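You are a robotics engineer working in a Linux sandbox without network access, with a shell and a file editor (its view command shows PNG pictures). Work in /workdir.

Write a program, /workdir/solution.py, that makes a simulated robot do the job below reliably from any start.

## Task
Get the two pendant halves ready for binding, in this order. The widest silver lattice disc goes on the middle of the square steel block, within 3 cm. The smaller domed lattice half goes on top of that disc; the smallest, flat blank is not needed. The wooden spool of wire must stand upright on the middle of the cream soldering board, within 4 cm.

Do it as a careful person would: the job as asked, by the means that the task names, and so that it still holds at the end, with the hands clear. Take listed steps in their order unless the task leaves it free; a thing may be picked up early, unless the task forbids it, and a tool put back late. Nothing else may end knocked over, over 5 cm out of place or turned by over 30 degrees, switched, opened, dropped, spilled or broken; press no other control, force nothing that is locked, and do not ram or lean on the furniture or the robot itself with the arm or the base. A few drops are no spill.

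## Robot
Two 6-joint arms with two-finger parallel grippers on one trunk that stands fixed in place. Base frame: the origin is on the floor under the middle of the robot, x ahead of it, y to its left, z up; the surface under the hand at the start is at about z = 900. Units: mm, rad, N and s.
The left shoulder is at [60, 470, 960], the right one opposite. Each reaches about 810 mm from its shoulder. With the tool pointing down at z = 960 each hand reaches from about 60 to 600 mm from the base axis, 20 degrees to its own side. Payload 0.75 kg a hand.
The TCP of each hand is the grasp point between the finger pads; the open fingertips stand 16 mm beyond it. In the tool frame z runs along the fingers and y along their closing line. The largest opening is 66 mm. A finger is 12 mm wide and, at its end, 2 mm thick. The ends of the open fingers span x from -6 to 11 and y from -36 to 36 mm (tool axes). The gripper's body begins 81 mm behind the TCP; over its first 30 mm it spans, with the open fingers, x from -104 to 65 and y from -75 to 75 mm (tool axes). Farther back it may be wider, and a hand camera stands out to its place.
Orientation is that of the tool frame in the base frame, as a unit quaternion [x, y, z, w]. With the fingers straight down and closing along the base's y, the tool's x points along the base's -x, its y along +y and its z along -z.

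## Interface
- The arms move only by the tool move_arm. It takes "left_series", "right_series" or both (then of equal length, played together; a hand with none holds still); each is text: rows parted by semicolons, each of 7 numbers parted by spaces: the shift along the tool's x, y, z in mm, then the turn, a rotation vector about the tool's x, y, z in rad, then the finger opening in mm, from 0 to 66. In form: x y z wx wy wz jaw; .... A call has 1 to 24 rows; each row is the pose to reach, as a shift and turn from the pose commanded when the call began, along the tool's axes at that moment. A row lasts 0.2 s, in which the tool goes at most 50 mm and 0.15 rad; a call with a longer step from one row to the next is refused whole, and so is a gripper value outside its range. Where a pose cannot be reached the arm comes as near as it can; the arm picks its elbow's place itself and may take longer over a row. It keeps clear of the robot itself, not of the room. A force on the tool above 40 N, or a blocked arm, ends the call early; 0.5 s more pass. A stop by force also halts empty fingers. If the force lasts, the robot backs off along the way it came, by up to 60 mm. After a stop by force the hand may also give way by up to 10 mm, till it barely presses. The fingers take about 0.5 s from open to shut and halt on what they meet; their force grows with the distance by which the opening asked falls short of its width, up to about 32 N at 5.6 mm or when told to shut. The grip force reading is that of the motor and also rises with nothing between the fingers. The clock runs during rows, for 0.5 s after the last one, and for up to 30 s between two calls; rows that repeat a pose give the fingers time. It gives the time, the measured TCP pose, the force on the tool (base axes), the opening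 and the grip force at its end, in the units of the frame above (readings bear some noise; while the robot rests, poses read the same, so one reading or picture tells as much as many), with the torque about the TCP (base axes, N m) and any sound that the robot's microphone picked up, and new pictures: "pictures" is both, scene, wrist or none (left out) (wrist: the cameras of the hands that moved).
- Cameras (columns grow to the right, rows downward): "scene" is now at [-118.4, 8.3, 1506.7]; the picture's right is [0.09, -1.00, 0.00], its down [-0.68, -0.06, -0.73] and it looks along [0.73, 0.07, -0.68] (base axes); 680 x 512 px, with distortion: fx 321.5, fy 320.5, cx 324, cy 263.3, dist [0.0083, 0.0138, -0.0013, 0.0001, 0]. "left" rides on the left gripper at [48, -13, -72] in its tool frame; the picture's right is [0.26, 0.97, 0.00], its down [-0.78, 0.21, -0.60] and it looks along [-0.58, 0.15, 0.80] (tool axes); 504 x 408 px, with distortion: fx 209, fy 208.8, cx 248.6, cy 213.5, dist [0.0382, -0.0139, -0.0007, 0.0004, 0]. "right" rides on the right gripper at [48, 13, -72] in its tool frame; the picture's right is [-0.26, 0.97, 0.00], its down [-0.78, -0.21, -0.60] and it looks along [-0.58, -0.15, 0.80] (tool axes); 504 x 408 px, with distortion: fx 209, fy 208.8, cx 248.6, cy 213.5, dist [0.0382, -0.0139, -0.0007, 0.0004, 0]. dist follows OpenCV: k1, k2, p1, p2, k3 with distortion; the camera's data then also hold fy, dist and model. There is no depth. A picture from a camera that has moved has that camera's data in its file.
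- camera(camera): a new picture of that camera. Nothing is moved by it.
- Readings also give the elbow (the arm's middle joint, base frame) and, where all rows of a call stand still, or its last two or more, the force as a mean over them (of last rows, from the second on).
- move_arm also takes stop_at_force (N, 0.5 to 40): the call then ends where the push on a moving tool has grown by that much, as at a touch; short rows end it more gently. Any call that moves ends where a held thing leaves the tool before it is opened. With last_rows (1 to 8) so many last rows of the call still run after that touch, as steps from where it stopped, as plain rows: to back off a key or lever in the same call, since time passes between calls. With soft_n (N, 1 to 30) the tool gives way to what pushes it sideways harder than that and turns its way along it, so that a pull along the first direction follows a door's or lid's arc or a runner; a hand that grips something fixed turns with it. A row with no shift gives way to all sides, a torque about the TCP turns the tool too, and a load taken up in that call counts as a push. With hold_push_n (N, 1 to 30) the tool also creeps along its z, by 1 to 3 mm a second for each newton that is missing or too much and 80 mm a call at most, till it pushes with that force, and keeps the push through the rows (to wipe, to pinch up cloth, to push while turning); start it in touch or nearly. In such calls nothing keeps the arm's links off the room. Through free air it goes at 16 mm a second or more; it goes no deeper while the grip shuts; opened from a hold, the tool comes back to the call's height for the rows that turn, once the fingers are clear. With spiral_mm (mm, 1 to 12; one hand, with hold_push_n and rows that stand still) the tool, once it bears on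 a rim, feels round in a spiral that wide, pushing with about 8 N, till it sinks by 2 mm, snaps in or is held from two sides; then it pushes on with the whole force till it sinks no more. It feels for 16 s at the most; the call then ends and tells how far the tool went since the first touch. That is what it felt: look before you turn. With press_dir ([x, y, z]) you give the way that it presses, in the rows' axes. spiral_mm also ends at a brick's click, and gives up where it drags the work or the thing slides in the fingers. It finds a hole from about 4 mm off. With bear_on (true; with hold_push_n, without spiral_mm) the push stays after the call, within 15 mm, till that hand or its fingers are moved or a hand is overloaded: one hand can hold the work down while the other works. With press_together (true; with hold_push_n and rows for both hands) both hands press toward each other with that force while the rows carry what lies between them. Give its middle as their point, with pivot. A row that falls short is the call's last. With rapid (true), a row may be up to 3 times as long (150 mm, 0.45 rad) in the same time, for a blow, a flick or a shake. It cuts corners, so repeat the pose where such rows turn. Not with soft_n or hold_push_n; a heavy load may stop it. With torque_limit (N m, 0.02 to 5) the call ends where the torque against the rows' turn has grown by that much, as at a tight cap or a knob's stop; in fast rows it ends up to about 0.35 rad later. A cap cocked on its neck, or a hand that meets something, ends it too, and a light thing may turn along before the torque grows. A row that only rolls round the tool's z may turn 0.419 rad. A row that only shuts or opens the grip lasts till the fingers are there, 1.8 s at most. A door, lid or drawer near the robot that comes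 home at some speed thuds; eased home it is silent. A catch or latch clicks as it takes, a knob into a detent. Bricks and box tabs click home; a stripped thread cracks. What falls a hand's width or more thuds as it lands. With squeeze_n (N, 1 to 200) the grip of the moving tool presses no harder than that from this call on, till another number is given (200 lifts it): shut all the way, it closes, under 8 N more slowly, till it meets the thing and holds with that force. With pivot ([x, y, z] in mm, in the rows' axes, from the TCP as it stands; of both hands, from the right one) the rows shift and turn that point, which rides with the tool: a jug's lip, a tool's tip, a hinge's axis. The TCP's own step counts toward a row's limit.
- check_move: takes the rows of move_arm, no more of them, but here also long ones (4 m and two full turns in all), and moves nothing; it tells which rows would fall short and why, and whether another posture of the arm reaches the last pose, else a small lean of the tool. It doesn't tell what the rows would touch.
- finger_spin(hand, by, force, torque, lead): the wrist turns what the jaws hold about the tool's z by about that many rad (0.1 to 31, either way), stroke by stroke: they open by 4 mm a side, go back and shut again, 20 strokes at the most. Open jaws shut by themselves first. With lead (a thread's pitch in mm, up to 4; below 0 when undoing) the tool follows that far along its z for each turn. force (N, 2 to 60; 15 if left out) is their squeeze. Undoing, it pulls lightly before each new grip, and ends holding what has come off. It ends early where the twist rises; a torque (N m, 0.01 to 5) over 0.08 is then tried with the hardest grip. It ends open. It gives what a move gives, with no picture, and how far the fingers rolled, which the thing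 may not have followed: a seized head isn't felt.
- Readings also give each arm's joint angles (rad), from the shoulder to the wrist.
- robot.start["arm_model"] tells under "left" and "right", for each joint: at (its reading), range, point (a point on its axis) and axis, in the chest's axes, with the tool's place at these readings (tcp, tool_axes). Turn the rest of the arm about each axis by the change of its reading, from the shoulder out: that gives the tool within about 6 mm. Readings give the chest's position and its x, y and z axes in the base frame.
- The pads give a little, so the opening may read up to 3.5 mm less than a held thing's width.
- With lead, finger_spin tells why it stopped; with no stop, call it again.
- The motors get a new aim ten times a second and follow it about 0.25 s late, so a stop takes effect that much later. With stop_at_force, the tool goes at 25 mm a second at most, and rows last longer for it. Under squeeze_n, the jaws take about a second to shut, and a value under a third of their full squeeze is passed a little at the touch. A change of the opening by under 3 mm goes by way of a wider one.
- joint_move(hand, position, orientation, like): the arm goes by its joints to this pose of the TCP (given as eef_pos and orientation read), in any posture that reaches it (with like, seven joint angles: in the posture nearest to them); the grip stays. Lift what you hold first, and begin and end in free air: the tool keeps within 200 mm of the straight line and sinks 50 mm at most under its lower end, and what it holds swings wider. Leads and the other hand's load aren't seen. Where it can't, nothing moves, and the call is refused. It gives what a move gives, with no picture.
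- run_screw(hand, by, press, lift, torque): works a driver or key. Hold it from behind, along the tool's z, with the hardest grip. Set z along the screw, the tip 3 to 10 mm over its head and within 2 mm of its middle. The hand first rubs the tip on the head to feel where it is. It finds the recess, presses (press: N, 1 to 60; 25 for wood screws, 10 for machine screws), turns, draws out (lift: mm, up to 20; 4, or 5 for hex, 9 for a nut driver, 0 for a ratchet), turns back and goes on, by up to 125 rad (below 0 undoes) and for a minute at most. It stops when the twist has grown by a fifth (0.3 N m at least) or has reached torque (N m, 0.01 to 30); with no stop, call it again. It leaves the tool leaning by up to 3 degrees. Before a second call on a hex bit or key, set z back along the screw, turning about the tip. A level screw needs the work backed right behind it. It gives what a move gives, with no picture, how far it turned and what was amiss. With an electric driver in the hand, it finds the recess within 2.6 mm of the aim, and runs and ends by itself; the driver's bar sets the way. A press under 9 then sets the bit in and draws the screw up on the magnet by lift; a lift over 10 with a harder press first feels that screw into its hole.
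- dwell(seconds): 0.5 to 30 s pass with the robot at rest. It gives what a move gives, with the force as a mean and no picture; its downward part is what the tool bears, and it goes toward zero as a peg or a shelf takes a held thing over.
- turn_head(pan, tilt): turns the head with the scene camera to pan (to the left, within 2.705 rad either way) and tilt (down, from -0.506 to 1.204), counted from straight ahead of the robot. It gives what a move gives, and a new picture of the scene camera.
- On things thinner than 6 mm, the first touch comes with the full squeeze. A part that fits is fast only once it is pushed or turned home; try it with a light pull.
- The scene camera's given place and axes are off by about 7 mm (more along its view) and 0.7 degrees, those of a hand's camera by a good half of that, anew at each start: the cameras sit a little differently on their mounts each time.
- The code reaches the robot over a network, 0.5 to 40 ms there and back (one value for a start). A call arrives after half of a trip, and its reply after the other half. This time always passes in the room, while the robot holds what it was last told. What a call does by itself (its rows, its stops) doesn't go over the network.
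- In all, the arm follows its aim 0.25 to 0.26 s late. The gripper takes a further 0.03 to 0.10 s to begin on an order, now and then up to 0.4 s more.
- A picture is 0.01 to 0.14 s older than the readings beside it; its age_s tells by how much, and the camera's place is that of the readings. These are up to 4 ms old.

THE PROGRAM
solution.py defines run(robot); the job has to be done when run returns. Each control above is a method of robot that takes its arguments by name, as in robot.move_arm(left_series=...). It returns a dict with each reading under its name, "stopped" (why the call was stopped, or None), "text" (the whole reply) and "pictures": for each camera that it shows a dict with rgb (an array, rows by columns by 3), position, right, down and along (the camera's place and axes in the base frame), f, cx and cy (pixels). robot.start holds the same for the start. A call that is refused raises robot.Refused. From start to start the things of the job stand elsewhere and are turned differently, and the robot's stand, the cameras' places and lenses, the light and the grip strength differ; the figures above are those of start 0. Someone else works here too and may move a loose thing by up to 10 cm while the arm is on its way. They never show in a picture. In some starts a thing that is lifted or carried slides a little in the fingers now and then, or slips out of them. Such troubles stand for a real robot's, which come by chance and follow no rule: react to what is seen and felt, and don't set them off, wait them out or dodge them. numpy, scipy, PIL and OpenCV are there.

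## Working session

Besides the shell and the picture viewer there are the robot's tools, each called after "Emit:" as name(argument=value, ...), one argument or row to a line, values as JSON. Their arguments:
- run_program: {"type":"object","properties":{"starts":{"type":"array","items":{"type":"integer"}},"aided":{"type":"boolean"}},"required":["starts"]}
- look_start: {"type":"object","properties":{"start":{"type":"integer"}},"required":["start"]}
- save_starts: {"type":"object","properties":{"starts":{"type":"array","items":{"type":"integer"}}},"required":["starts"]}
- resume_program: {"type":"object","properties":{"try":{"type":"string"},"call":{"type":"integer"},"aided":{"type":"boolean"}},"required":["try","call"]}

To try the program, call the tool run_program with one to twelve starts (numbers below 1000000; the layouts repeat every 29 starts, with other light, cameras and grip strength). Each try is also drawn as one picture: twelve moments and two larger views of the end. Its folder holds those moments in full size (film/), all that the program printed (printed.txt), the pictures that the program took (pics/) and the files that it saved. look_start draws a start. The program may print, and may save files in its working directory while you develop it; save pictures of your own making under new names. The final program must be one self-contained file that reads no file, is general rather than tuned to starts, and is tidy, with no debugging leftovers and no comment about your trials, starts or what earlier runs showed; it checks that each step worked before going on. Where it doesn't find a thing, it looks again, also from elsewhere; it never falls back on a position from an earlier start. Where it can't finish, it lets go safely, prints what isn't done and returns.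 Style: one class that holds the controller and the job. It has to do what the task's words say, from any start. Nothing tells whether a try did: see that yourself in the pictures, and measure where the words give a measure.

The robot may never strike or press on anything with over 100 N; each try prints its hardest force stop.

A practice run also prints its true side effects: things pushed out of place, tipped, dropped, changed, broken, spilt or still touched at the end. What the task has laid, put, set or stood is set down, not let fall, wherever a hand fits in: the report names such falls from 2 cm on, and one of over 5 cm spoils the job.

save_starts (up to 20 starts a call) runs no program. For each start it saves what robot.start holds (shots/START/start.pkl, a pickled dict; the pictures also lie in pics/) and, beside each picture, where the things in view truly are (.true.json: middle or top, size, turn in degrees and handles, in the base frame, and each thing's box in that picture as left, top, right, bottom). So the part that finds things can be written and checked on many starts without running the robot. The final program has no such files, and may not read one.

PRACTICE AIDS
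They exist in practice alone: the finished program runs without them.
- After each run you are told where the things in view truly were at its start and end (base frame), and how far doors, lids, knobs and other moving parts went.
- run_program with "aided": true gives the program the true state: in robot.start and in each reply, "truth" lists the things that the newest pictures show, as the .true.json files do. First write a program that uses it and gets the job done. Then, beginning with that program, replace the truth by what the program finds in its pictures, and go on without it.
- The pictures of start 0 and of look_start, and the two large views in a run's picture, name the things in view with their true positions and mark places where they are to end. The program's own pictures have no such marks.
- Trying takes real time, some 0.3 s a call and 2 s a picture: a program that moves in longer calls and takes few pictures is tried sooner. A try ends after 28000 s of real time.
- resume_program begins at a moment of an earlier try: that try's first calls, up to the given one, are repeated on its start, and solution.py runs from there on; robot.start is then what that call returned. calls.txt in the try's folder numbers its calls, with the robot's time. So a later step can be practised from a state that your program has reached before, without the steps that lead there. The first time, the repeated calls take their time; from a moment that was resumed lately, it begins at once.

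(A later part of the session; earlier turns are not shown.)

```bash
cd /workdir && wc -l src/*.py && cat src/00_head.py src/10_geometry.py src/12_arm.py
```

```text
   44 src/00_head.py
   99 src/10_geometry.py
  162 src/12_arm.py
   37 src/15_fingers.py
   78 src/18_outline.py
   46 src/20_rim.py
   44 src/22_slab.py
   57 src/24_spool.py
   77 src/30_scene.py
  429 src/50_control.py
    4 src/90_run.py
 1077 total
"""Stack the two pendant halves on the steel block and stand the wire spool on the soldering board."""
from itertools import cycle, product
from types import SimpleNamespace

import cv2
import numpy as np
from scipy import ndimage
from scipy.optimize import least_squares
from scipy.spatial.transform import Rotation

UP = np.array([0.0, 0.0, 1.0])
HANDS = ("left", "right")

# The steps in their order: the thing, the slab it goes on, and how far from the middle it may be left (mm).
STEPS = {"disc": ("block", 18.0), "dome": ("block", 25.0), "spool": ("board", 25.0)}
ROUNDS = 24
GAZES = ((0.05, 0.8), (0.3, 0.9), (-0.25, 0.9), (0.0, 0.65))        # the head's pan and tilt

# The things, in mm.
BENCH = 900.0
MIDDLE, EXTENT = np.array([490.0, 50.0, BENCH]), (300.0, 520.0)     # the part of the bench that is searched
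SLABS = {"block": (100.0, 20.0), "board": (150.0, 14.0)}    # side, height
RIM_RADIUS = 19.9                   # to the middle of a lattice piece's rim wire
HEIGHTS = {"blank": 2.0, "disc": 5.0, "dome": 8.0}
DEPTHS = {"blank": 0.0, "disc": 3.3, "dome": 6.9}
SPOOL_RADIUS, SPOOL_HEIGHT, FLANGE = 16.5, 50.0, 4.0
WOOD_HUE = 0.15 + 0.17j            # log(red / green) + i log(green / blue)

# The hand, in its tool frame.
TIP = np.array([7.6, 0.0, 17.0])    # between the fingertip corners that are lowest when the hand leans
PAD = np.array([2.7, 0.0, 2.0])
FINGER_OUTLINE = TIP + np.array([[4.9, 7.7, -20.0], [0, 0.7, 0], [-9.8, 0.7, 0], [-15.5, 1.7, -20.0]])
EYE = np.array([48.0, 0.0, -72.0])
WRIST = np.array([0.0, 0.0, -200.0])
OPEN, RIM_OPENING = 66.0, 56.0
SQUEEZE = 20.0                      # N
SPOOL_GRIP = 33.0                   # height of the pads above the spool's foot

# The arm: its span from shoulder to wrist, and how far friction lets each joint trail (rad) when it runs
# backward or forward, with the fingertips 300 mm and 700 mm from the shoulder.
SPAN = (165.0, 600.0)
TRAIL_NEAR = np.array([[-3, -11, -11, -3, -5, -3], [3, 14, 4, 3, 7, 3]]) / 1000
TRAIL_FAR = np.array([[-3, -43, -2, -3, -15, -3], [3, 7, 14, 3, -2, 3]]) / 1000
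TRAVEL_HEIGHT = BENCH + 120


# ---------------------------------------------------------------- geometry

def turn(vector):
    return cv2.Rodrigues(np.asarray(vector, float))[0]


def turn_vector(matrix):
    return Rotation.from_matrix(matrix).as_rotvec()


def length(vector):
    return float(np.linalg.norm(vector))


def at_height(point, z):
    return np.array([point[0], point[1], z], float)


def ahead(heading):
    return np.array([np.cos(heading), np.sin(heading), 0.0])


def attitude(heading, lean, roll=0.0):
    """Tool axes with the fingers leaning from straight down toward the heading."""
    return turn(UP * heading) @ turn([roll, 0, 0]) @ turn([0, -lean, 0]) @ np.diag([-1.0, 1.0, -1.0])


def steps(poses, stride, twist):
    """The way through the poses, cut into steps no longer than stride (mm) and twist (rad)."""
    cut = []
    for (a, a_axes), (b, b_axes) in zip(poses[:-1], poses[1:]):
        swing = turn_vector(b_axes @ a_axes.T)
        count = int(np.ceil(max(length(b - a) / stride, length(swing) / twist, 1)))
        cut += [(a + (b - a) * k / count, turn(swing * k / count) @ a_axes) for k in range(1, count + 1)]
    return cut


def level_grid(centre, half, step, z):
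    """Points of a level rectangle; rows run along x and columns along y."""
    hx, hy = np.broadcast_to(half, 2)
    x, y = np.meshgrid(centre[0] + np.arange(-hx, hx + 1e-6, step),
                       centre[1] + np.arange(-hy, hy + 1e-6, step), indexing="ij")
    return np.stack([x, y, np.full_like(x, z)], -1)


def circle(count):
    angle = np.linspace(0, 2 * np.pi, count, endpoint=False)
    return np.c_[np.cos(angle), np.sin(angle), np.zeros(count)]


# ----------------------------------------------------------------- cameras

def make_view(picture):
    axes = np.array([picture["right"], picture["down"], picture["along"]], float).T
    return SimpleNamespace(
        rgb=np.asarray(picture["rgb"], np.float32),
        lens=np.array([[picture["f"], 0, picture["cx"]],
                       [0, picture.get("fy", picture["f"]), picture["cy"]], [0, 0, 1.0]]),
        dist=np.array(picture.get("dist", np.zeros(5)), float),
        axes=Rotation.from_matrix(axes).as_matrix(),
        eye=np.array(picture["position"], float))


def project(view, points):
    """Pixels of base-frame points; those far outside the field of view land far off the picture."""
    local = (np.asarray(points, float) - view.eye) @ view.axes
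    depth = np.maximum(local[..., 2], 1e-3)
    x, y = local[..., 0] / depth, local[..., 1] / depth
    r2 = x * x + y * y
    k1, k2, p1, p2, k3 = view.dist
    gain = 1 + r2 * (k1 + r2 * (k2 + r2 * k3))
    u = view.lens[0, 0] * (x * gain + 2 * p1 * x * y + p2 * (r2 + 2 * x * x)) + view.lens[0, 2]
    v = view.lens[1, 1] * (y * gain + p1 * (r2 + 2 * y * y) + 2 * p2 * x * y) + view.lens[1, 2]
    return np.where((r2 < 3.2)[..., None], np.stack([u, v], -1), -1e4)


def along_sight(view, point, z):
    """The point at this height that the camera sees in line with the given one."""
    return view.eye + (point - view.eye) * (z - view.eye[2]) / (point[2] - view.eye[2])


def pick_pixels(image, pixels):
    pixels = pixels.astype(np.float32)
    return cv2.remap(image, pixels[..., 0], pixels[..., 1], cv2.INTER_LINEAR, borderMode=cv2.BORDER_CONSTANT)


def sample(view, image, points):
    return pick_pixels(image, project(view, points))


def blur(image, sigma):
    return cv2.GaussianBlur(image, (0, 0), sigma)


def greyness(rgb):
    """About 0.45 on the red bench and 1 on metal."""
    return (0.5 * (rgb[..., 1] + rgb[..., 2]) + 2) / (rgb[..., 0] + 4)


# -------------------------------------------------------------- kinematics

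def make_arm(start, hand):
    model = start["arm_model"][hand]
    chest = np.array(start["chest position"], float)
    live = [i for i, axis in enumerate(model["axis"]) if length(axis) > 0.5]
    axes = np.array(model["axis"], float)[live]
    points = np.array(model["point"], float)[live] + chest
    return SimpleNamespace(
        live=live, at=np.array(model["at"], float)[live], points=points, shoulder=points[1],
        axes=axes / np.linalg.norm(axes, axis=1)[:, None], tcp=np.array(model["tcp"], float) + chest,
        tool=Rotation.from_matrix(np.array(model["tool_axes"], float).T).as_matrix())


def forward(arm, angles):
    """TCP, tool axes and Jacobian at these joint angles."""
    rotation, shift, axes, points = np.eye(3), np.zeros(3), [], []
    for axis, point, change in zip(arm.axes, arm.points, angles - arm.at):
        axes.append(rotation @ axis)
        points.append(rotation @ point + shift)
        step = turn(axis * change)
        shift = shift + rotation @ (point - step @ point)
        rotation = rotation @ step
    tcp = rotation @ arm.tcp + shift
    return tcp, rotation @ arm.tool, np.vstack([np.cross(axes, tcp - np.array(points)).T, np.transpose(axes)])


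def inverse(arm, tcp, axes, angles):
    """Joint angles near the given ones for a pose, damped where the wrist is nearly straight."""
    scale = np.array([1, 1, 1, 200, 200, 200.0])
    for _ in range(15):
        now, now_axes, jacobian = forward(arm, angles)
        error = np.r_[tcp - now, turn_vector(axes @ now_axes.T)] * scale
        if length(error) < 0.05:
            break
        jacobian = jacobian * scale[:, None]
        step = np.linalg.solve(jacobian.T @ jacobian + 60 * np.eye(6), jacobian.T @ error)
        angles = angles + step / max(1.0, np.abs(step).max() / 0.2)
    return angles


def trail(arm, tip):
    return TRAIL_NEAR + (TRAIL_FAR - TRAIL_NEAR) * (length((tip - arm.shoulder)[:2]) - 300) / 400


def bearing(arm, point):
    return float(np.arctan2(point[1] - arm.shoulder[1], point[0] - arm.shoulder[0]))


def shoulder_to_wrist(arm, tip, axes):
    return tip + axes @ (WRIST - TIP) - arm.shoulder


def within_reach(arm, tip, axes):
    """The tip, drawn level toward the shoulder as far as the arm's span demands."""
    wrist = shoulder_to_wrist(arm, tip, axes)
    excess = length(wrist[:2]) - np.sqrt(max(SPAN[1] ** 2 - wrist[2] ** 2, 0))
    return tip - max(excess, 0) * at_height(wrist, 0) / length(wrist[:2])


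def comfortable(arm, tip, axes, spare):
    """Whether the arm reaches a pose with some span to spare and with its wrist bent."""
    wrist = shoulder_to_wrist(arm, tip, axes)
    span = length(wrist)
    if not SPAN[0] < span < SPAN[1] - spare or length(wrist[:2]) < 90:
        return False
    pitch = np.arcsin(wrist[2] / span) - np.arccos(span / (SPAN[1] + 6))
    forearm = np.cos(pitch) * at_height(wrist, 0) / length(wrist[:2]) + np.sin(pitch) * UP
    return 0.25 < np.arccos(np.clip(forearm @ axes[:, 2], -1, 1)) < 2.05 and forearm[2] > axes[2, 2]


# --------------------------------------------------------------- clearance

def hand_points(opening):
    """Points on the hand's outside, from its tip along the tool's axes."""
    points = [(x, side * (opening / 2 + y), z)
              for z, front, back, thick in ((17, 7.6, -2.2, 2.5), (-3, 12.5, -9, 9), (-23, 17.5, -16, 16),
                                            (-50, 25, -28, 28))
              for x in (front, back) for y in (0, thick) for side in (-1, 1)]
    points += [(x, y, z) for x, z in ((57, -63), (66, -78)) for y in (-25, 0, 25)]
    points += [(x, y, -81) for x in (38, -38, -104) for y in (-75, -38, 0, 38, 75)]
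    return np.array(points, float) - TIP


def side_gaps(points, posts):
    """Level distances from points to obstacles, which are upright posts: x, y, radius, top."""
    return np.hypot(points[:, None, 0] - posts[:, 0], points[:, None, 1] - posts[:, 1]) - posts[:, 2]


def clearance(points, posts):
    return float(np.maximum(side_gaps(points, posts), points[:, 2:] - posts[:, 3]).min(initial=100.0))


def rise_needed(points, posts, beside=14.0, above=10.0):
    """How far points must rise to clear the posts near them."""
    rise = posts[:, 3] + above - points[:, 2:]
    return float(rise[side_gaps(points, posts) < beside].max(initial=0.0))


def slab_posts(slab):
    cells = level_grid([0, 0], slab.side / 2 - 5, (slab.side - 10) / 9, 0).reshape(-1, 3) @ turn(UP * slab.yaw).T
    return np.c_[slab.centre[:2] + cells[:, :2], np.tile([7.0, slab.centre[2]], (len(cells), 1))]


def round_post(foot, radius, height):
    return np.array([[foot[0], foot[1], radius, foot[2] + height]])


def inset(slab, points):
    """How far points lie inside a slab's outline, seen from above."""
    return slab.side / 2 - np.abs(((points - slab.centre) @ turn(UP * slab.yaw))[..., :2]).max(-1)


def best_stance(arm, point, hold, lean, opening, posts, spare):
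    """Cost and heading of the best way to bring the tool's point `hold` to a point at this lean."""
    best = (np.inf, 0.0)
    for swing in (0, 0.25, -0.25, 0.5, -0.5, 0.8, -0.8, 1.1, -1.1):
        heading = bearing(arm, point) + swing
        axes = attitude(heading, lean)
        tip = point + axes @ (TIP - hold)
        if comfortable(arm, tip, axes, spare) and comfortable(arm, tip + 35 * UP, axes, spare - 6):
            room = clearance(tip + hand_points(opening) @ axes.T, posts)
            best = min(best, (0.5 * abs(swing) + (max(16 - room, 0) / 12) ** 2, heading))
    return best


def plan_grip(arms, name, source, target, source_posts, target_posts):
    """The hand, the lean and the headings with which a thing is best taken from source to target, or None."""
    if name == "spool":
        hold, height, opening, leans = PAD, SPOOL_GRIP, OPEN, np.arange(0.6, 1.16, 0.05)
    else:
        hold, height, opening, leans = TIP, 0.0, RIM_OPENING, np.arange(0.45, 0.96, 0.05)
    ends = [(point + height * UP, posts[side_gaps(point[None], posts)[0] < 200])
            for point, posts in ((source, source_posts), (target, target_posts))]
    best = None
    for (hand, arm), lean, (spare, penalty) in product(arms.items(), leans, ((24, 0.0), (8, 0.6))):
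        (first_cost, heading), (last_cost, last_heading) = (
            best_stance(arm, point, hold, lean, opening, posts, spare) for point, posts in ends)
        cost = first_cost + last_cost + lean + penalty + length(source - arm.shoulder) / 2000
        if cost < (best.cost if best else np.inf):
            best = SimpleNamespace(cost=cost, name=name, hand=hand, lean=lean, roll=0.0, opening=opening,
                                   heading=heading, last_heading=last_heading, target=target)
    return best


def plan_carry(arm, start, end, body, floor, posts):
    """Waypoints from one (tip, axes) to another that keep the body's points clear and as low as may be."""
    swing = turn_vector(end[1] @ start[1].T)
    span = at_height(end[0] - start[0], 0)
    shares = np.linspace(0, 1, int(length(span) / 12 + length(swing) / 0.1) + 3)
    across = np.cross(UP, span) / max(length(span), 100.0)
    ways = []
    for bulge in (0, 35, -35, 70, -70, 110, -110):
        way = [(at_height(start[0] + share * span + bulge * np.sin(np.pi * share) * across, floor),
                turn(share * swing) @ start[1]) for share in shares]
        rises = ndimage.maximum_filter1d([rise_needed(tip + body @ axes.T, posts) for tip, axes in way], 5)
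        way = [(tip + rise * UP, axes) for (tip, axes), rise in zip(way, rises)]
        strain = np.mean([not comfortable(arm, tip, axes, 0) for tip, axes in way])
        ways.append((rises.max() + rises.mean() + 0.1 * abs(bulge) + 500 * strain, way))
    return min(ways, key=lambda option: option[0])[1] + [end]
```

```bash
cd /workdir && cat src/50_control.py src/90_run.py
```

```text
class PendantJob:
    """The controller and the job. A step that cannot go on raises RuntimeError, and the bench is surveyed anew."""

    def __init__(self, robot):
        self.robot = robot
        self.reply = robot.start
        self.arms = {hand: make_arm(robot.start, hand) for hand in HANDS}
        self.command = {hand: self.pose(hand) for hand in HANDS}
        self.jaw = dict.fromkeys(HANDS, OPEN)
        self.parked = dict.fromkeys(HANDS, False)
        self.mounts = {}
        self.gazes = cycle(GAZES)
        self.gaze = next(self.gazes)
        self.scene = None
        self.offset = np.zeros(3)       # where the working hand finds things, less where the head sees them
        self.held = None
        self.examined = []
        self.done = []
        for hand in HANDS:
            if hand in robot.start.get("pictures", {}):
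                self.hand_view(hand, robot.start)

    # ------------------------------------------------------------ readings

    def pose(self, hand):
        return (np.array(self.reply[hand + "_eef_pos"], float),
                Rotation.from_quat(self.reply[hand + "_orientation"]).as_matrix())

    def tip(self, hand):
        tcp, axes = self.pose(hand)
        return tcp + axes @ TIP

    def axes(self, hand):
        return self.pose(hand)[1]

    def gap(self, hand):
        return float(self.reply[hand + "_finger_gap"])

    def hand_view(self, hand, reply=None):
        """A new picture from a hand's camera, whose mount is calibrated on the open fingers."""
        view = make_view((reply or self.robot.camera(camera=hand))["pictures"][hand])
        tcp, axes = self.pose(hand)
        known = self.mounts.get(hand)
        if self.gap(hand) > OPEN - 2 and (known is None or known.contrast < 0.6):
            local = SimpleNamespace(**{**vars(view), "eye": axes.T @ (view.eye - tcp), "axes": axes.T @ view.axes})
            mount = calibrate_mount(local, self.gap(hand))
            if mount and (known is None or mount.contrast > known.contrast):
                known = self.mounts[hand] = mount
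        if known:
            view.eye, view.axes = tcp + axes @ known.eye, axes @ known.axes
        return view

    # -------------------------------------------------------------- motion

    def send(self, hand, poses, **options):
        """Play TCP poses as rows and keep track of the commanded pose."""
        while poses:
            batch, poses = poses[:24], poses[24:]
            origin, frame = self.command[hand]
            rows = [(*(frame.T @ (tcp - origin)), *turn_vector(frame.T @ axes), self.jaw[hand]) for tcp, axes in batch]
            series = "; ".join(" ".join(f"{value:.5f}" for value in row) for row in rows)
            self.reply = self.robot.move_arm(**{hand + "_series": series}, **options)
            self.command[hand] = batch[-1]
            if self.reply["stopped"]:
                self.command[hand] = self.pose(hand)
                raise RuntimeError(self.reply["stopped"])
            if "out of reach" in self.reply["text"]:
                tcp, axes = self.pose(hand)
                self.command[hand] = min(steps([(origin, frame)] + batch, 1.0, 0.005),
                                         key=lambda pose: length(pose[0] - tcp) + 150 * length(pose[1] - axes))
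                raise RuntimeError(f"a pose was out of the {hand} hand's reach")

    def follow(self, hand, waypoints, stride=32.0):
        """Take the tip through (place, axes) waypoints, leading each joint by what its friction will cost."""
        arm = self.arms[hand]
        angles = inverse(arm, *self.pose(hand), np.array(self.reply[hand + "_joint angles"], float)[arm.live])
        backward, onward = trail(arm, self.tip(hand))
        lead = np.clip(inverse(arm, *self.command[hand], angles) - angles, backward - 0.02, onward + 0.015)
        commands = [self.command[hand]]
        for tip, axes in steps([(self.tip(hand), self.axes(hand))] + waypoints, stride, 0.11):
            wanted = inverse(arm, within_reach(arm, tip, axes) - axes @ TIP, axes, angles)
            run = wanted - angles
            backward, onward = trail(arm, tip)
            needed = np.where(run > 0, onward, backward)
            rate = np.where((needed - lead) * run > 0, 6.0, 0.15) * np.abs(run)
            lead = lead + np.clip(needed - lead, -rate, rate)
            angles = wanted
            commands.append(forward(arm, angles + lead)[:2])
        self.send(hand, steps(commands, 48.0, 0.145))

    def reach(self, hand, tip, axes, stride=12.0, within=4.0):
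        """Go straight to a pose, and correct what the readings say is still missing."""
        tip = within_reach(self.arms[hand], tip, axes)
        for _ in range(3):
            if length(self.tip(hand) - tip) < within and length(self.axes(hand) - axes) < 0.03:
                break
            self.follow(hand, [(tip, axes)], stride)

    def nudge(self, hand, shift):
        tcp, axes = self.command[hand]
        self.send(hand, steps([(tcp, axes), (tcp + shift, axes)], 4.0, 0.1))

    def set_jaw(self, hand, opening, **options):
        self.jaw[hand] = opening
        self.send(hand, [self.command[hand]] * 3, **options)

    def sink(self, hand, goal, beyond=0.0):
        """Lower the tip in small steps onto the goal, or this far beyond it. True if it came to bear on something."""
        stalls, free_push = 0, None
        for _ in range(40):
            before = self.tip(hand)
            error = goal - before
            if error[2] > beyond - 0.6:
                return False
            drop = float(np.clip(-error[2] - 3, 1.5, 4.0))
            self.nudge(hand, at_height(np.clip(0.6 * error, -4, 4) * (stalls == 0), -drop))
            push = self.reply[hand + "_force"][2]
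            if before[2] - self.tip(hand)[2] > 0.4 * drop:
                stalls, free_push = 0, push if free_push is None else min(push, free_push + 1)
                continue
            stalls += 1
            pressing = push > (14 if free_push is None else free_push + 6)
            if pressing or stalls >= (2 if self.tip(hand)[2] < goal[2] + 2 else 3):
                return True
        return False

    def rest_pose(self, hand, outward):
        """A high pose near the shoulder, turned outward by this angle."""
        arm = self.arms[hand]
        heading = outward * np.sign(arm.shoulder[1])
        return at_height(arm.shoulder + 290 * ahead(heading), BENCH + 225), attitude(heading, 0)

    def look_down_on(self, hand, place, heading):
        """Bring an empty hand over a place, above everything on the bench, and take as steep a picture as it can."""
        for lean in np.arange(0.1, 1.2, 0.05):
            axes = attitude(heading, lean)
            tip = at_height(place - (TRAVEL_HEIGHT - place[2]) * np.tan(lean) * ahead(heading), TRAVEL_HEIGHT)
            if comfortable(self.arms[hand], tip, axes, 10):
                break
        else:
            raise RuntimeError(f"the {hand} hand cannot look at {place[:2].round()}")
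        here = self.tip(hand)
        if self.parked[hand]:
            way = [self.rest_pose(hand, 0.3), self.rest_pose(hand, -0.4)]
        else:
            way = [(at_height(here, max(here[2], TRAVEL_HEIGHT)), self.axes(hand))]
        self.parked[hand], self.jaw[hand] = False, OPEN
        self.follow(hand, way + [(tip, axes)])
        return self.hand_view(hand)

    def park(self, hand):
        if not self.parked[hand]:
            here = self.tip(hand)
            if here[2] < TRAVEL_HEIGHT - 15:
                self.follow(hand, [(at_height(here, TRAVEL_HEIGHT), self.axes(hand))], 20.0)
            self.jaw[hand] = OPEN
            self.follow(hand, [self.rest_pose(hand, outward) for outward in (-0.4, 0.3, 1.0)])
            self.parked[hand] = True

    # ------------------------------------------------------------ surveying

    def survey(self):
        """Look at the bench with both hands out of the way, and take back steps that no longer hold."""
        for hand in HANDS:
            self.park(hand)
        self.reply = self.robot.turn_head(pan=self.gaze[0], tilt=self.gaze[1])
        self.scene = read_scene(make_view(self.reply["pictures"]["scene"]))
        for name, slab in self.scene.slabs.items():
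            if slab.seen < 0.6:
                self.look_elsewhere(name)
        for name in self.done:
            slab, tolerance = STEPS[name]
            middle = self.scene.slabs[slab].centre
            if not any(length(thing.foot - middle) < tolerance + 10 for thing in self.candidates(name)):
                print(f"The {name} is no longer on the middle of the {slab}.")
                self.done = self.done[:self.done.index(name)]
                break

    def look_elsewhere(self, name):
        self.gaze = next(self.gazes)
        raise RuntimeError(f"the {name} is not in view")

    def candidates(self, name):
        return self.scene.spools if name == "spool" else self.scene.lattices

    def likeliest(self, name):
        """The candidate to examine next: one known to be the thing, else one that was examined least."""
        def order(thing):
            kinds = [kind for foot, kind in self.examined if length(foot - thing.foot) < 12]
            return -1 if kinds[-1:] == [name] else len(kinds), not thing.clear, thing.rank

        if not self.candidates(name):
            self.look_elsewhere(name)
        return min(self.candidates(name), key=order)

    def obstacles(self, thing, over=None):
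        """The posts of everything but the thing itself, and but what lies at or under the place `over`."""
        slabs = [slab for slab in self.scene.slabs.values() if over is None or inset(slab, over) < 0]
        loose = [other for other in self.scene.spools + self.scene.lattices
                 if other.clear and other is not thing and (over is None or length(other.foot - over) > 25)]
        return np.vstack([self.scene.others] + [other.posts for other in slabs + loose])

    def plan(self, name, thing):
        """A grip that takes the thing to its slab or, where no hand can, to a free place where another hand can."""
        def grip_for(source, target):
            return plan_grip(self.arms, name, source, target,
                             self.obstacles(thing, source), self.obstacles(thing, target))

        middle = self.scene.slabs[STEPS[name][0]].centre
        grip = grip_for(thing.foot, middle)
        if grip:
            return grip
        places = level_grid([480, 0], (120, 160), 20.0, BENCH).reshape(-1, 3)
        room = side_gaps(places, self.obstacles(thing)).min(1)
        for place in places[np.argsort(np.abs(places[:, 1]) - 10 * np.minimum(room, 60))[:8]]:
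            grip = grip_for(place, middle) and grip_for(thing.foot, place)
            if grip:
                return grip
        raise RuntimeError(f"no hand can take the {name} from {thing.foot[:2].round()} to its place")

    # ------------------------------------------------------------- handling

    def level(self, grip, tilt):
        """Axes of the grip, trimmed by the tilt that level things appear to have: the hand's own error."""
        grip.roll, pitch = np.clip((turn(-UP * grip.heading) @ [*tilt, 0])[:2], -0.12, 0.12)
        if self.held is None:
            grip.lean = min(grip.lean, (1.18 if grip.name == "spool" else 0.95) - pitch)
        return attitude(grip.heading, grip.lean, grip.roll)

    def examine(self, grip, thing):
        """What a candidate is, by two near looks, and its outline."""
        hand, axes = grip.hand, attitude(grip.heading, grip.lean)
        if grip.name == "spool":
            spool = find_spool(self.look_down_on(hand, thing.foot + 25 * UP, grip.heading), thing.foot, 44)
            if is_spool(spool):
                tip = spool.centre + SPOOL_GRIP * UP - 45 * axes[:, 2]
                self.follow(hand, [(at_height(tip, spool.centre[2] + 105 - (axes @ (EYE - TIP))[2]), axes)], 20.0)
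                spool = find_spool(self.hand_view(hand), spool.centre, 20)
            return "spool" if is_spool(spool) else None, spool
        steep = find_rim(self.look_down_on(hand, thing.foot, grip.heading), thing.foot + 5 * UP, 44)
        if steep.seen < 0.4:
            return None, steep
        self.follow(hand, [(steep.centre + rise * UP, axes) for rise in (70, 38)], 20.0)
        slant = find_rim(self.hand_view(hand), steep.centre, 18, steep.tilt)
        depth, agreement = bowl_depth(steep, slant)
        if slant.seen < 0.4 or agreement < 0.3:
            return None, slant
        slant.upturned = depth < 0
        return min(DEPTHS, key=lambda kind: abs(DEPTHS[kind] - abs(depth))), slant

    def surround_half(self, grip, rim):
        """Bring the fingertips down on both sides of a rim; gives the foot of the piece."""
        hand, axes = grip.hand, self.level(grip, rim.tilt)
        height = 0.7 if rim.upturned else HEIGHTS[grip.name] - 0.7
        self.jaw[hand] = grip.opening
        self.reach(hand, rim.centre + 12 * UP, axes, 8.0)
        rim = find_rim(self.hand_view(hand), rim.centre, 10, rim.tilt, 0.01, 6.0)
        if rim.seen < 0.4:
            raise RuntimeError(f"the {grip.name} is no longer under the hand")
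        foot = rim.centre - height * UP
        self.sink(hand, foot + max(height - 5.0, 0.4) * UP)
        if length(self.tip(hand) - foot) > 7:
            raise RuntimeError(f"the fingers did not get down around the {grip.name}")
        return foot

    def surround_spool(self, grip, spool):
        """Slide the fingers along both sides of the spool; gives its foot."""
        hand, axes = grip.hand, self.level(grip, spool.tilt)
        tip = spool.centre + turn([*spool.tilt, 0]) @ UP * SPOOL_GRIP + axes @ (TIP - PAD)
        self.reach(hand, tip - 38 * axes[:, 2], axes)
        self.reach(hand, tip, axes, 8.0, 3.0)
        return spool.centre

    def check_hold(self):
        grip = self.held
        width = 2 * SPOOL_RADIUS - 2 if grip.name == "spool" else 2 * RIM_RADIUS
        if abs(self.gap(grip.hand) - width) > 5:
            raise RuntimeError(f"the fingers, {self.gap(grip.hand):.0f} mm apart, do not hold the {grip.name}")

    def grasp(self, grip, foot):
        self.held = grip
        grip.origin, grip.origin_axes = self.tip(grip.hand), self.axes(grip.hand)
        grip.foot = grip.origin_axes.T @ (foot - grip.origin) * [1, 0, 1]
        self.set_jaw(grip.hand, 0.0, squeeze_n=SQUEEZE)
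        self.check_hold()

    def carry(self, thing, foot, axes):
        """Take the held thing, low over the bench and around what stands there, till its foot is at a place."""
        grip = self.held
        hand = grip.hand
        load = grip.foot + ring(RIM_RADIUS, 0, 12)[0] @ axes
        floor = BENCH + self.offset[2] + (36 if grip.name == "spool" else 24) - (axes @ grip.foot)[2]
        way = plan_carry(self.arms[hand], (self.tip(hand), self.axes(hand)), (foot - axes @ grip.foot, axes),
                         np.vstack([load, hand_points(self.gap(hand))]), floor,
                         self.obstacles(thing) + np.insert(self.offset, 2, 0))
        self.reach(hand, *way[0], 10.0, 5.0)
        self.check_hold()
        self.follow(hand, way[1:], 16.0)
        self.reach(hand, *way[-1], 10.0, 6.0)
        self.check_hold()

    def hover(self, foot, axes):
        self.reach(self.held.hand, foot - axes @ self.held.foot, axes)
        self.check_hold()

    def sight_goal(self, thing):
        """Carry the held thing to its slab and find there, with the hand's camera, where its foot is to go."""
        grip = self.held
        name = STEPS[grip.name][0]
        back = (65 if name == "board" else 15) * ahead(grip.heading)
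        middle = grip.target + self.offset
        self.carry(thing, middle - back + 22 * UP, attitude(grip.heading, grip.lean, grip.roll))
        for _ in range(3):
            slab = find_slab(self.hand_view(grip.hand), name, middle, 120, True)
            moved = length(slab.centre - middle)
            if slab.seen > 0.5 and moved < 40:
                break
            if slab.seen > 0.35:
                middle = at_height(slab.centre, middle[2])
            else:
                back = back + 25 * ahead(grip.heading)
            self.carry(thing, middle - back + 26 * UP, attitude(grip.heading, grip.lean, grip.roll))
        else:
            raise RuntimeError(f"the {name} is not where it was seen")
        axes = self.level(grip, slab.tilt)
        if grip.name != "dome":
            return slab.centre, axes
        self.hover(slab.centre + 38 * UP, axes)
        disc = find_rim(self.hand_view(grip.hand), slab.centre + 4 * UP, 20, slab.tilt, 0.01, 4.0)
        if disc.seen < 0.4:
            raise RuntimeError("the disc does not show on the block")
        return at_height(disc.centre, slab.centre[2] + 1.3), axes

    def set_down(self, foot, axes):
        """Lower the held thing till it bears, let go and lift the fingers off it."""
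        grip = self.held
        self.hover(foot + 16 * UP, axes)
        if not self.sink(grip.hand, foot - axes @ grip.foot, 12.0):
            raise RuntimeError(f"nothing bears the {grip.name} where it is to go")
        self.check_hold()
        self.release()

    def release(self):
        grip, self.held = self.held, None
        hand, axes = grip.hand, self.axes(grip.hand)
        self.nudge(hand, 2.5 * UP)
        self.set_jaw(hand, grip.opening)
        away = 15 * UP - 45 * axes[:, 2] if grip.name == "spool" else 40 * UP
        self.reach(hand, self.tip(hand) + away, axes, 10.0, 8.0)

    def recover(self):
        """After a trouble, put back what is still held."""
        grip = self.held
        if grip and self.gap(grip.hand) > 20:
            foot = grip.origin + grip.origin_axes @ grip.foot
            if length(self.tip(grip.hand) - grip.origin) > 6:
                self.carry(grip.thing, foot + 20 * UP, grip.origin_axes)
                self.sink(grip.hand, grip.origin, 25.0)
            self.release()
        self.held = None

    # -------------------------------------------------------------- the job

    def confirm(self, grip, goal):
        """Look at what was set down: it has to be where it was put, and that near the middle of its slab."""
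        slab_name, tolerance = STEPS[grip.name]
        view = self.look_down_on(grip.hand, goal, grip.heading)
        slab = find_slab(view, slab_name, goal, 40, True)
        if grip.name == "spool":
            found = find_spool(view, goal, 30)
            there = is_spool(found)
        else:
            found = find_rim(view, at_height(goal, slab.centre[2] + 6), 16, slab.tilt, 0.01, 4.0)
            there = found.seen > 0.3
        off = length((found.centre - slab.centre)[:2])
        if not there or slab.seen < 0.4 or off > tolerance:
            raise RuntimeError(f"the {grip.name} does not show on the middle of the {slab_name}")
        print(f"The {grip.name} is {off:.0f} mm from the middle of the {slab_name}.")
        self.done.append(grip.name)

    def move(self, name):
        thing = self.likeliest(name)
        self.examined.append((thing.foot, None))
        grip = self.plan(name, thing)
        grip.thing = thing
        kind, outline = self.examine(grip, thing)
        self.examined[-1] = thing.foot, kind
        if kind != name:
            raise RuntimeError(f"looking for the {name} at {thing.foot[:2].round()} showed {kind or 'nothing'}")
        foot = self.surround_spool(grip, outline) if name == "spool" else self.surround_half(grip, outline)
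        self.offset = np.clip(foot - thing.foot, [-25, -25, -12], [25, 25, 12])
        self.grasp(grip, foot)
        grip.heading = grip.last_heading
        if grip.target[2] == BENCH:
            goal, axes = grip.target + self.offset, attitude(grip.heading, grip.lean, grip.roll)
            self.carry(thing, goal + 24 * UP, axes)
            self.set_down(goal, axes)
        else:
            goal, axes = self.sight_goal(thing)
            self.set_down(goal, axes)
            self.confirm(grip, goal)

    def attempt(self, action):
        try:
            return action()
        except (RuntimeError, self.robot.Refused) as trouble:
            print(f"Trouble: {trouble}.")

    def advance(self):
        """One round of work; True once the survey shows the whole job done."""
        self.survey()
        if len(self.done) == len(STEPS):
            return True
        self.move(list(STEPS)[len(self.done)])
        return False

    def run(self):
        for _ in range(ROUNDS):
            if self.attempt(self.advance):
                print("The job is done.")
                return
            self.attempt(self.recover)
            if self.held:
                self.attempt(lambda: self.sink(self.held.hand, self.tip(self.held.hand) - 60 * UP))
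                self.attempt(self.release)
        self.attempt(self.survey)
        print("Not done: " + (", ".join(f"placing the {name}" for name in STEPS if name not in self.done) or "nothing"))


def run(robot):
    PendantJob(robot).run()
```

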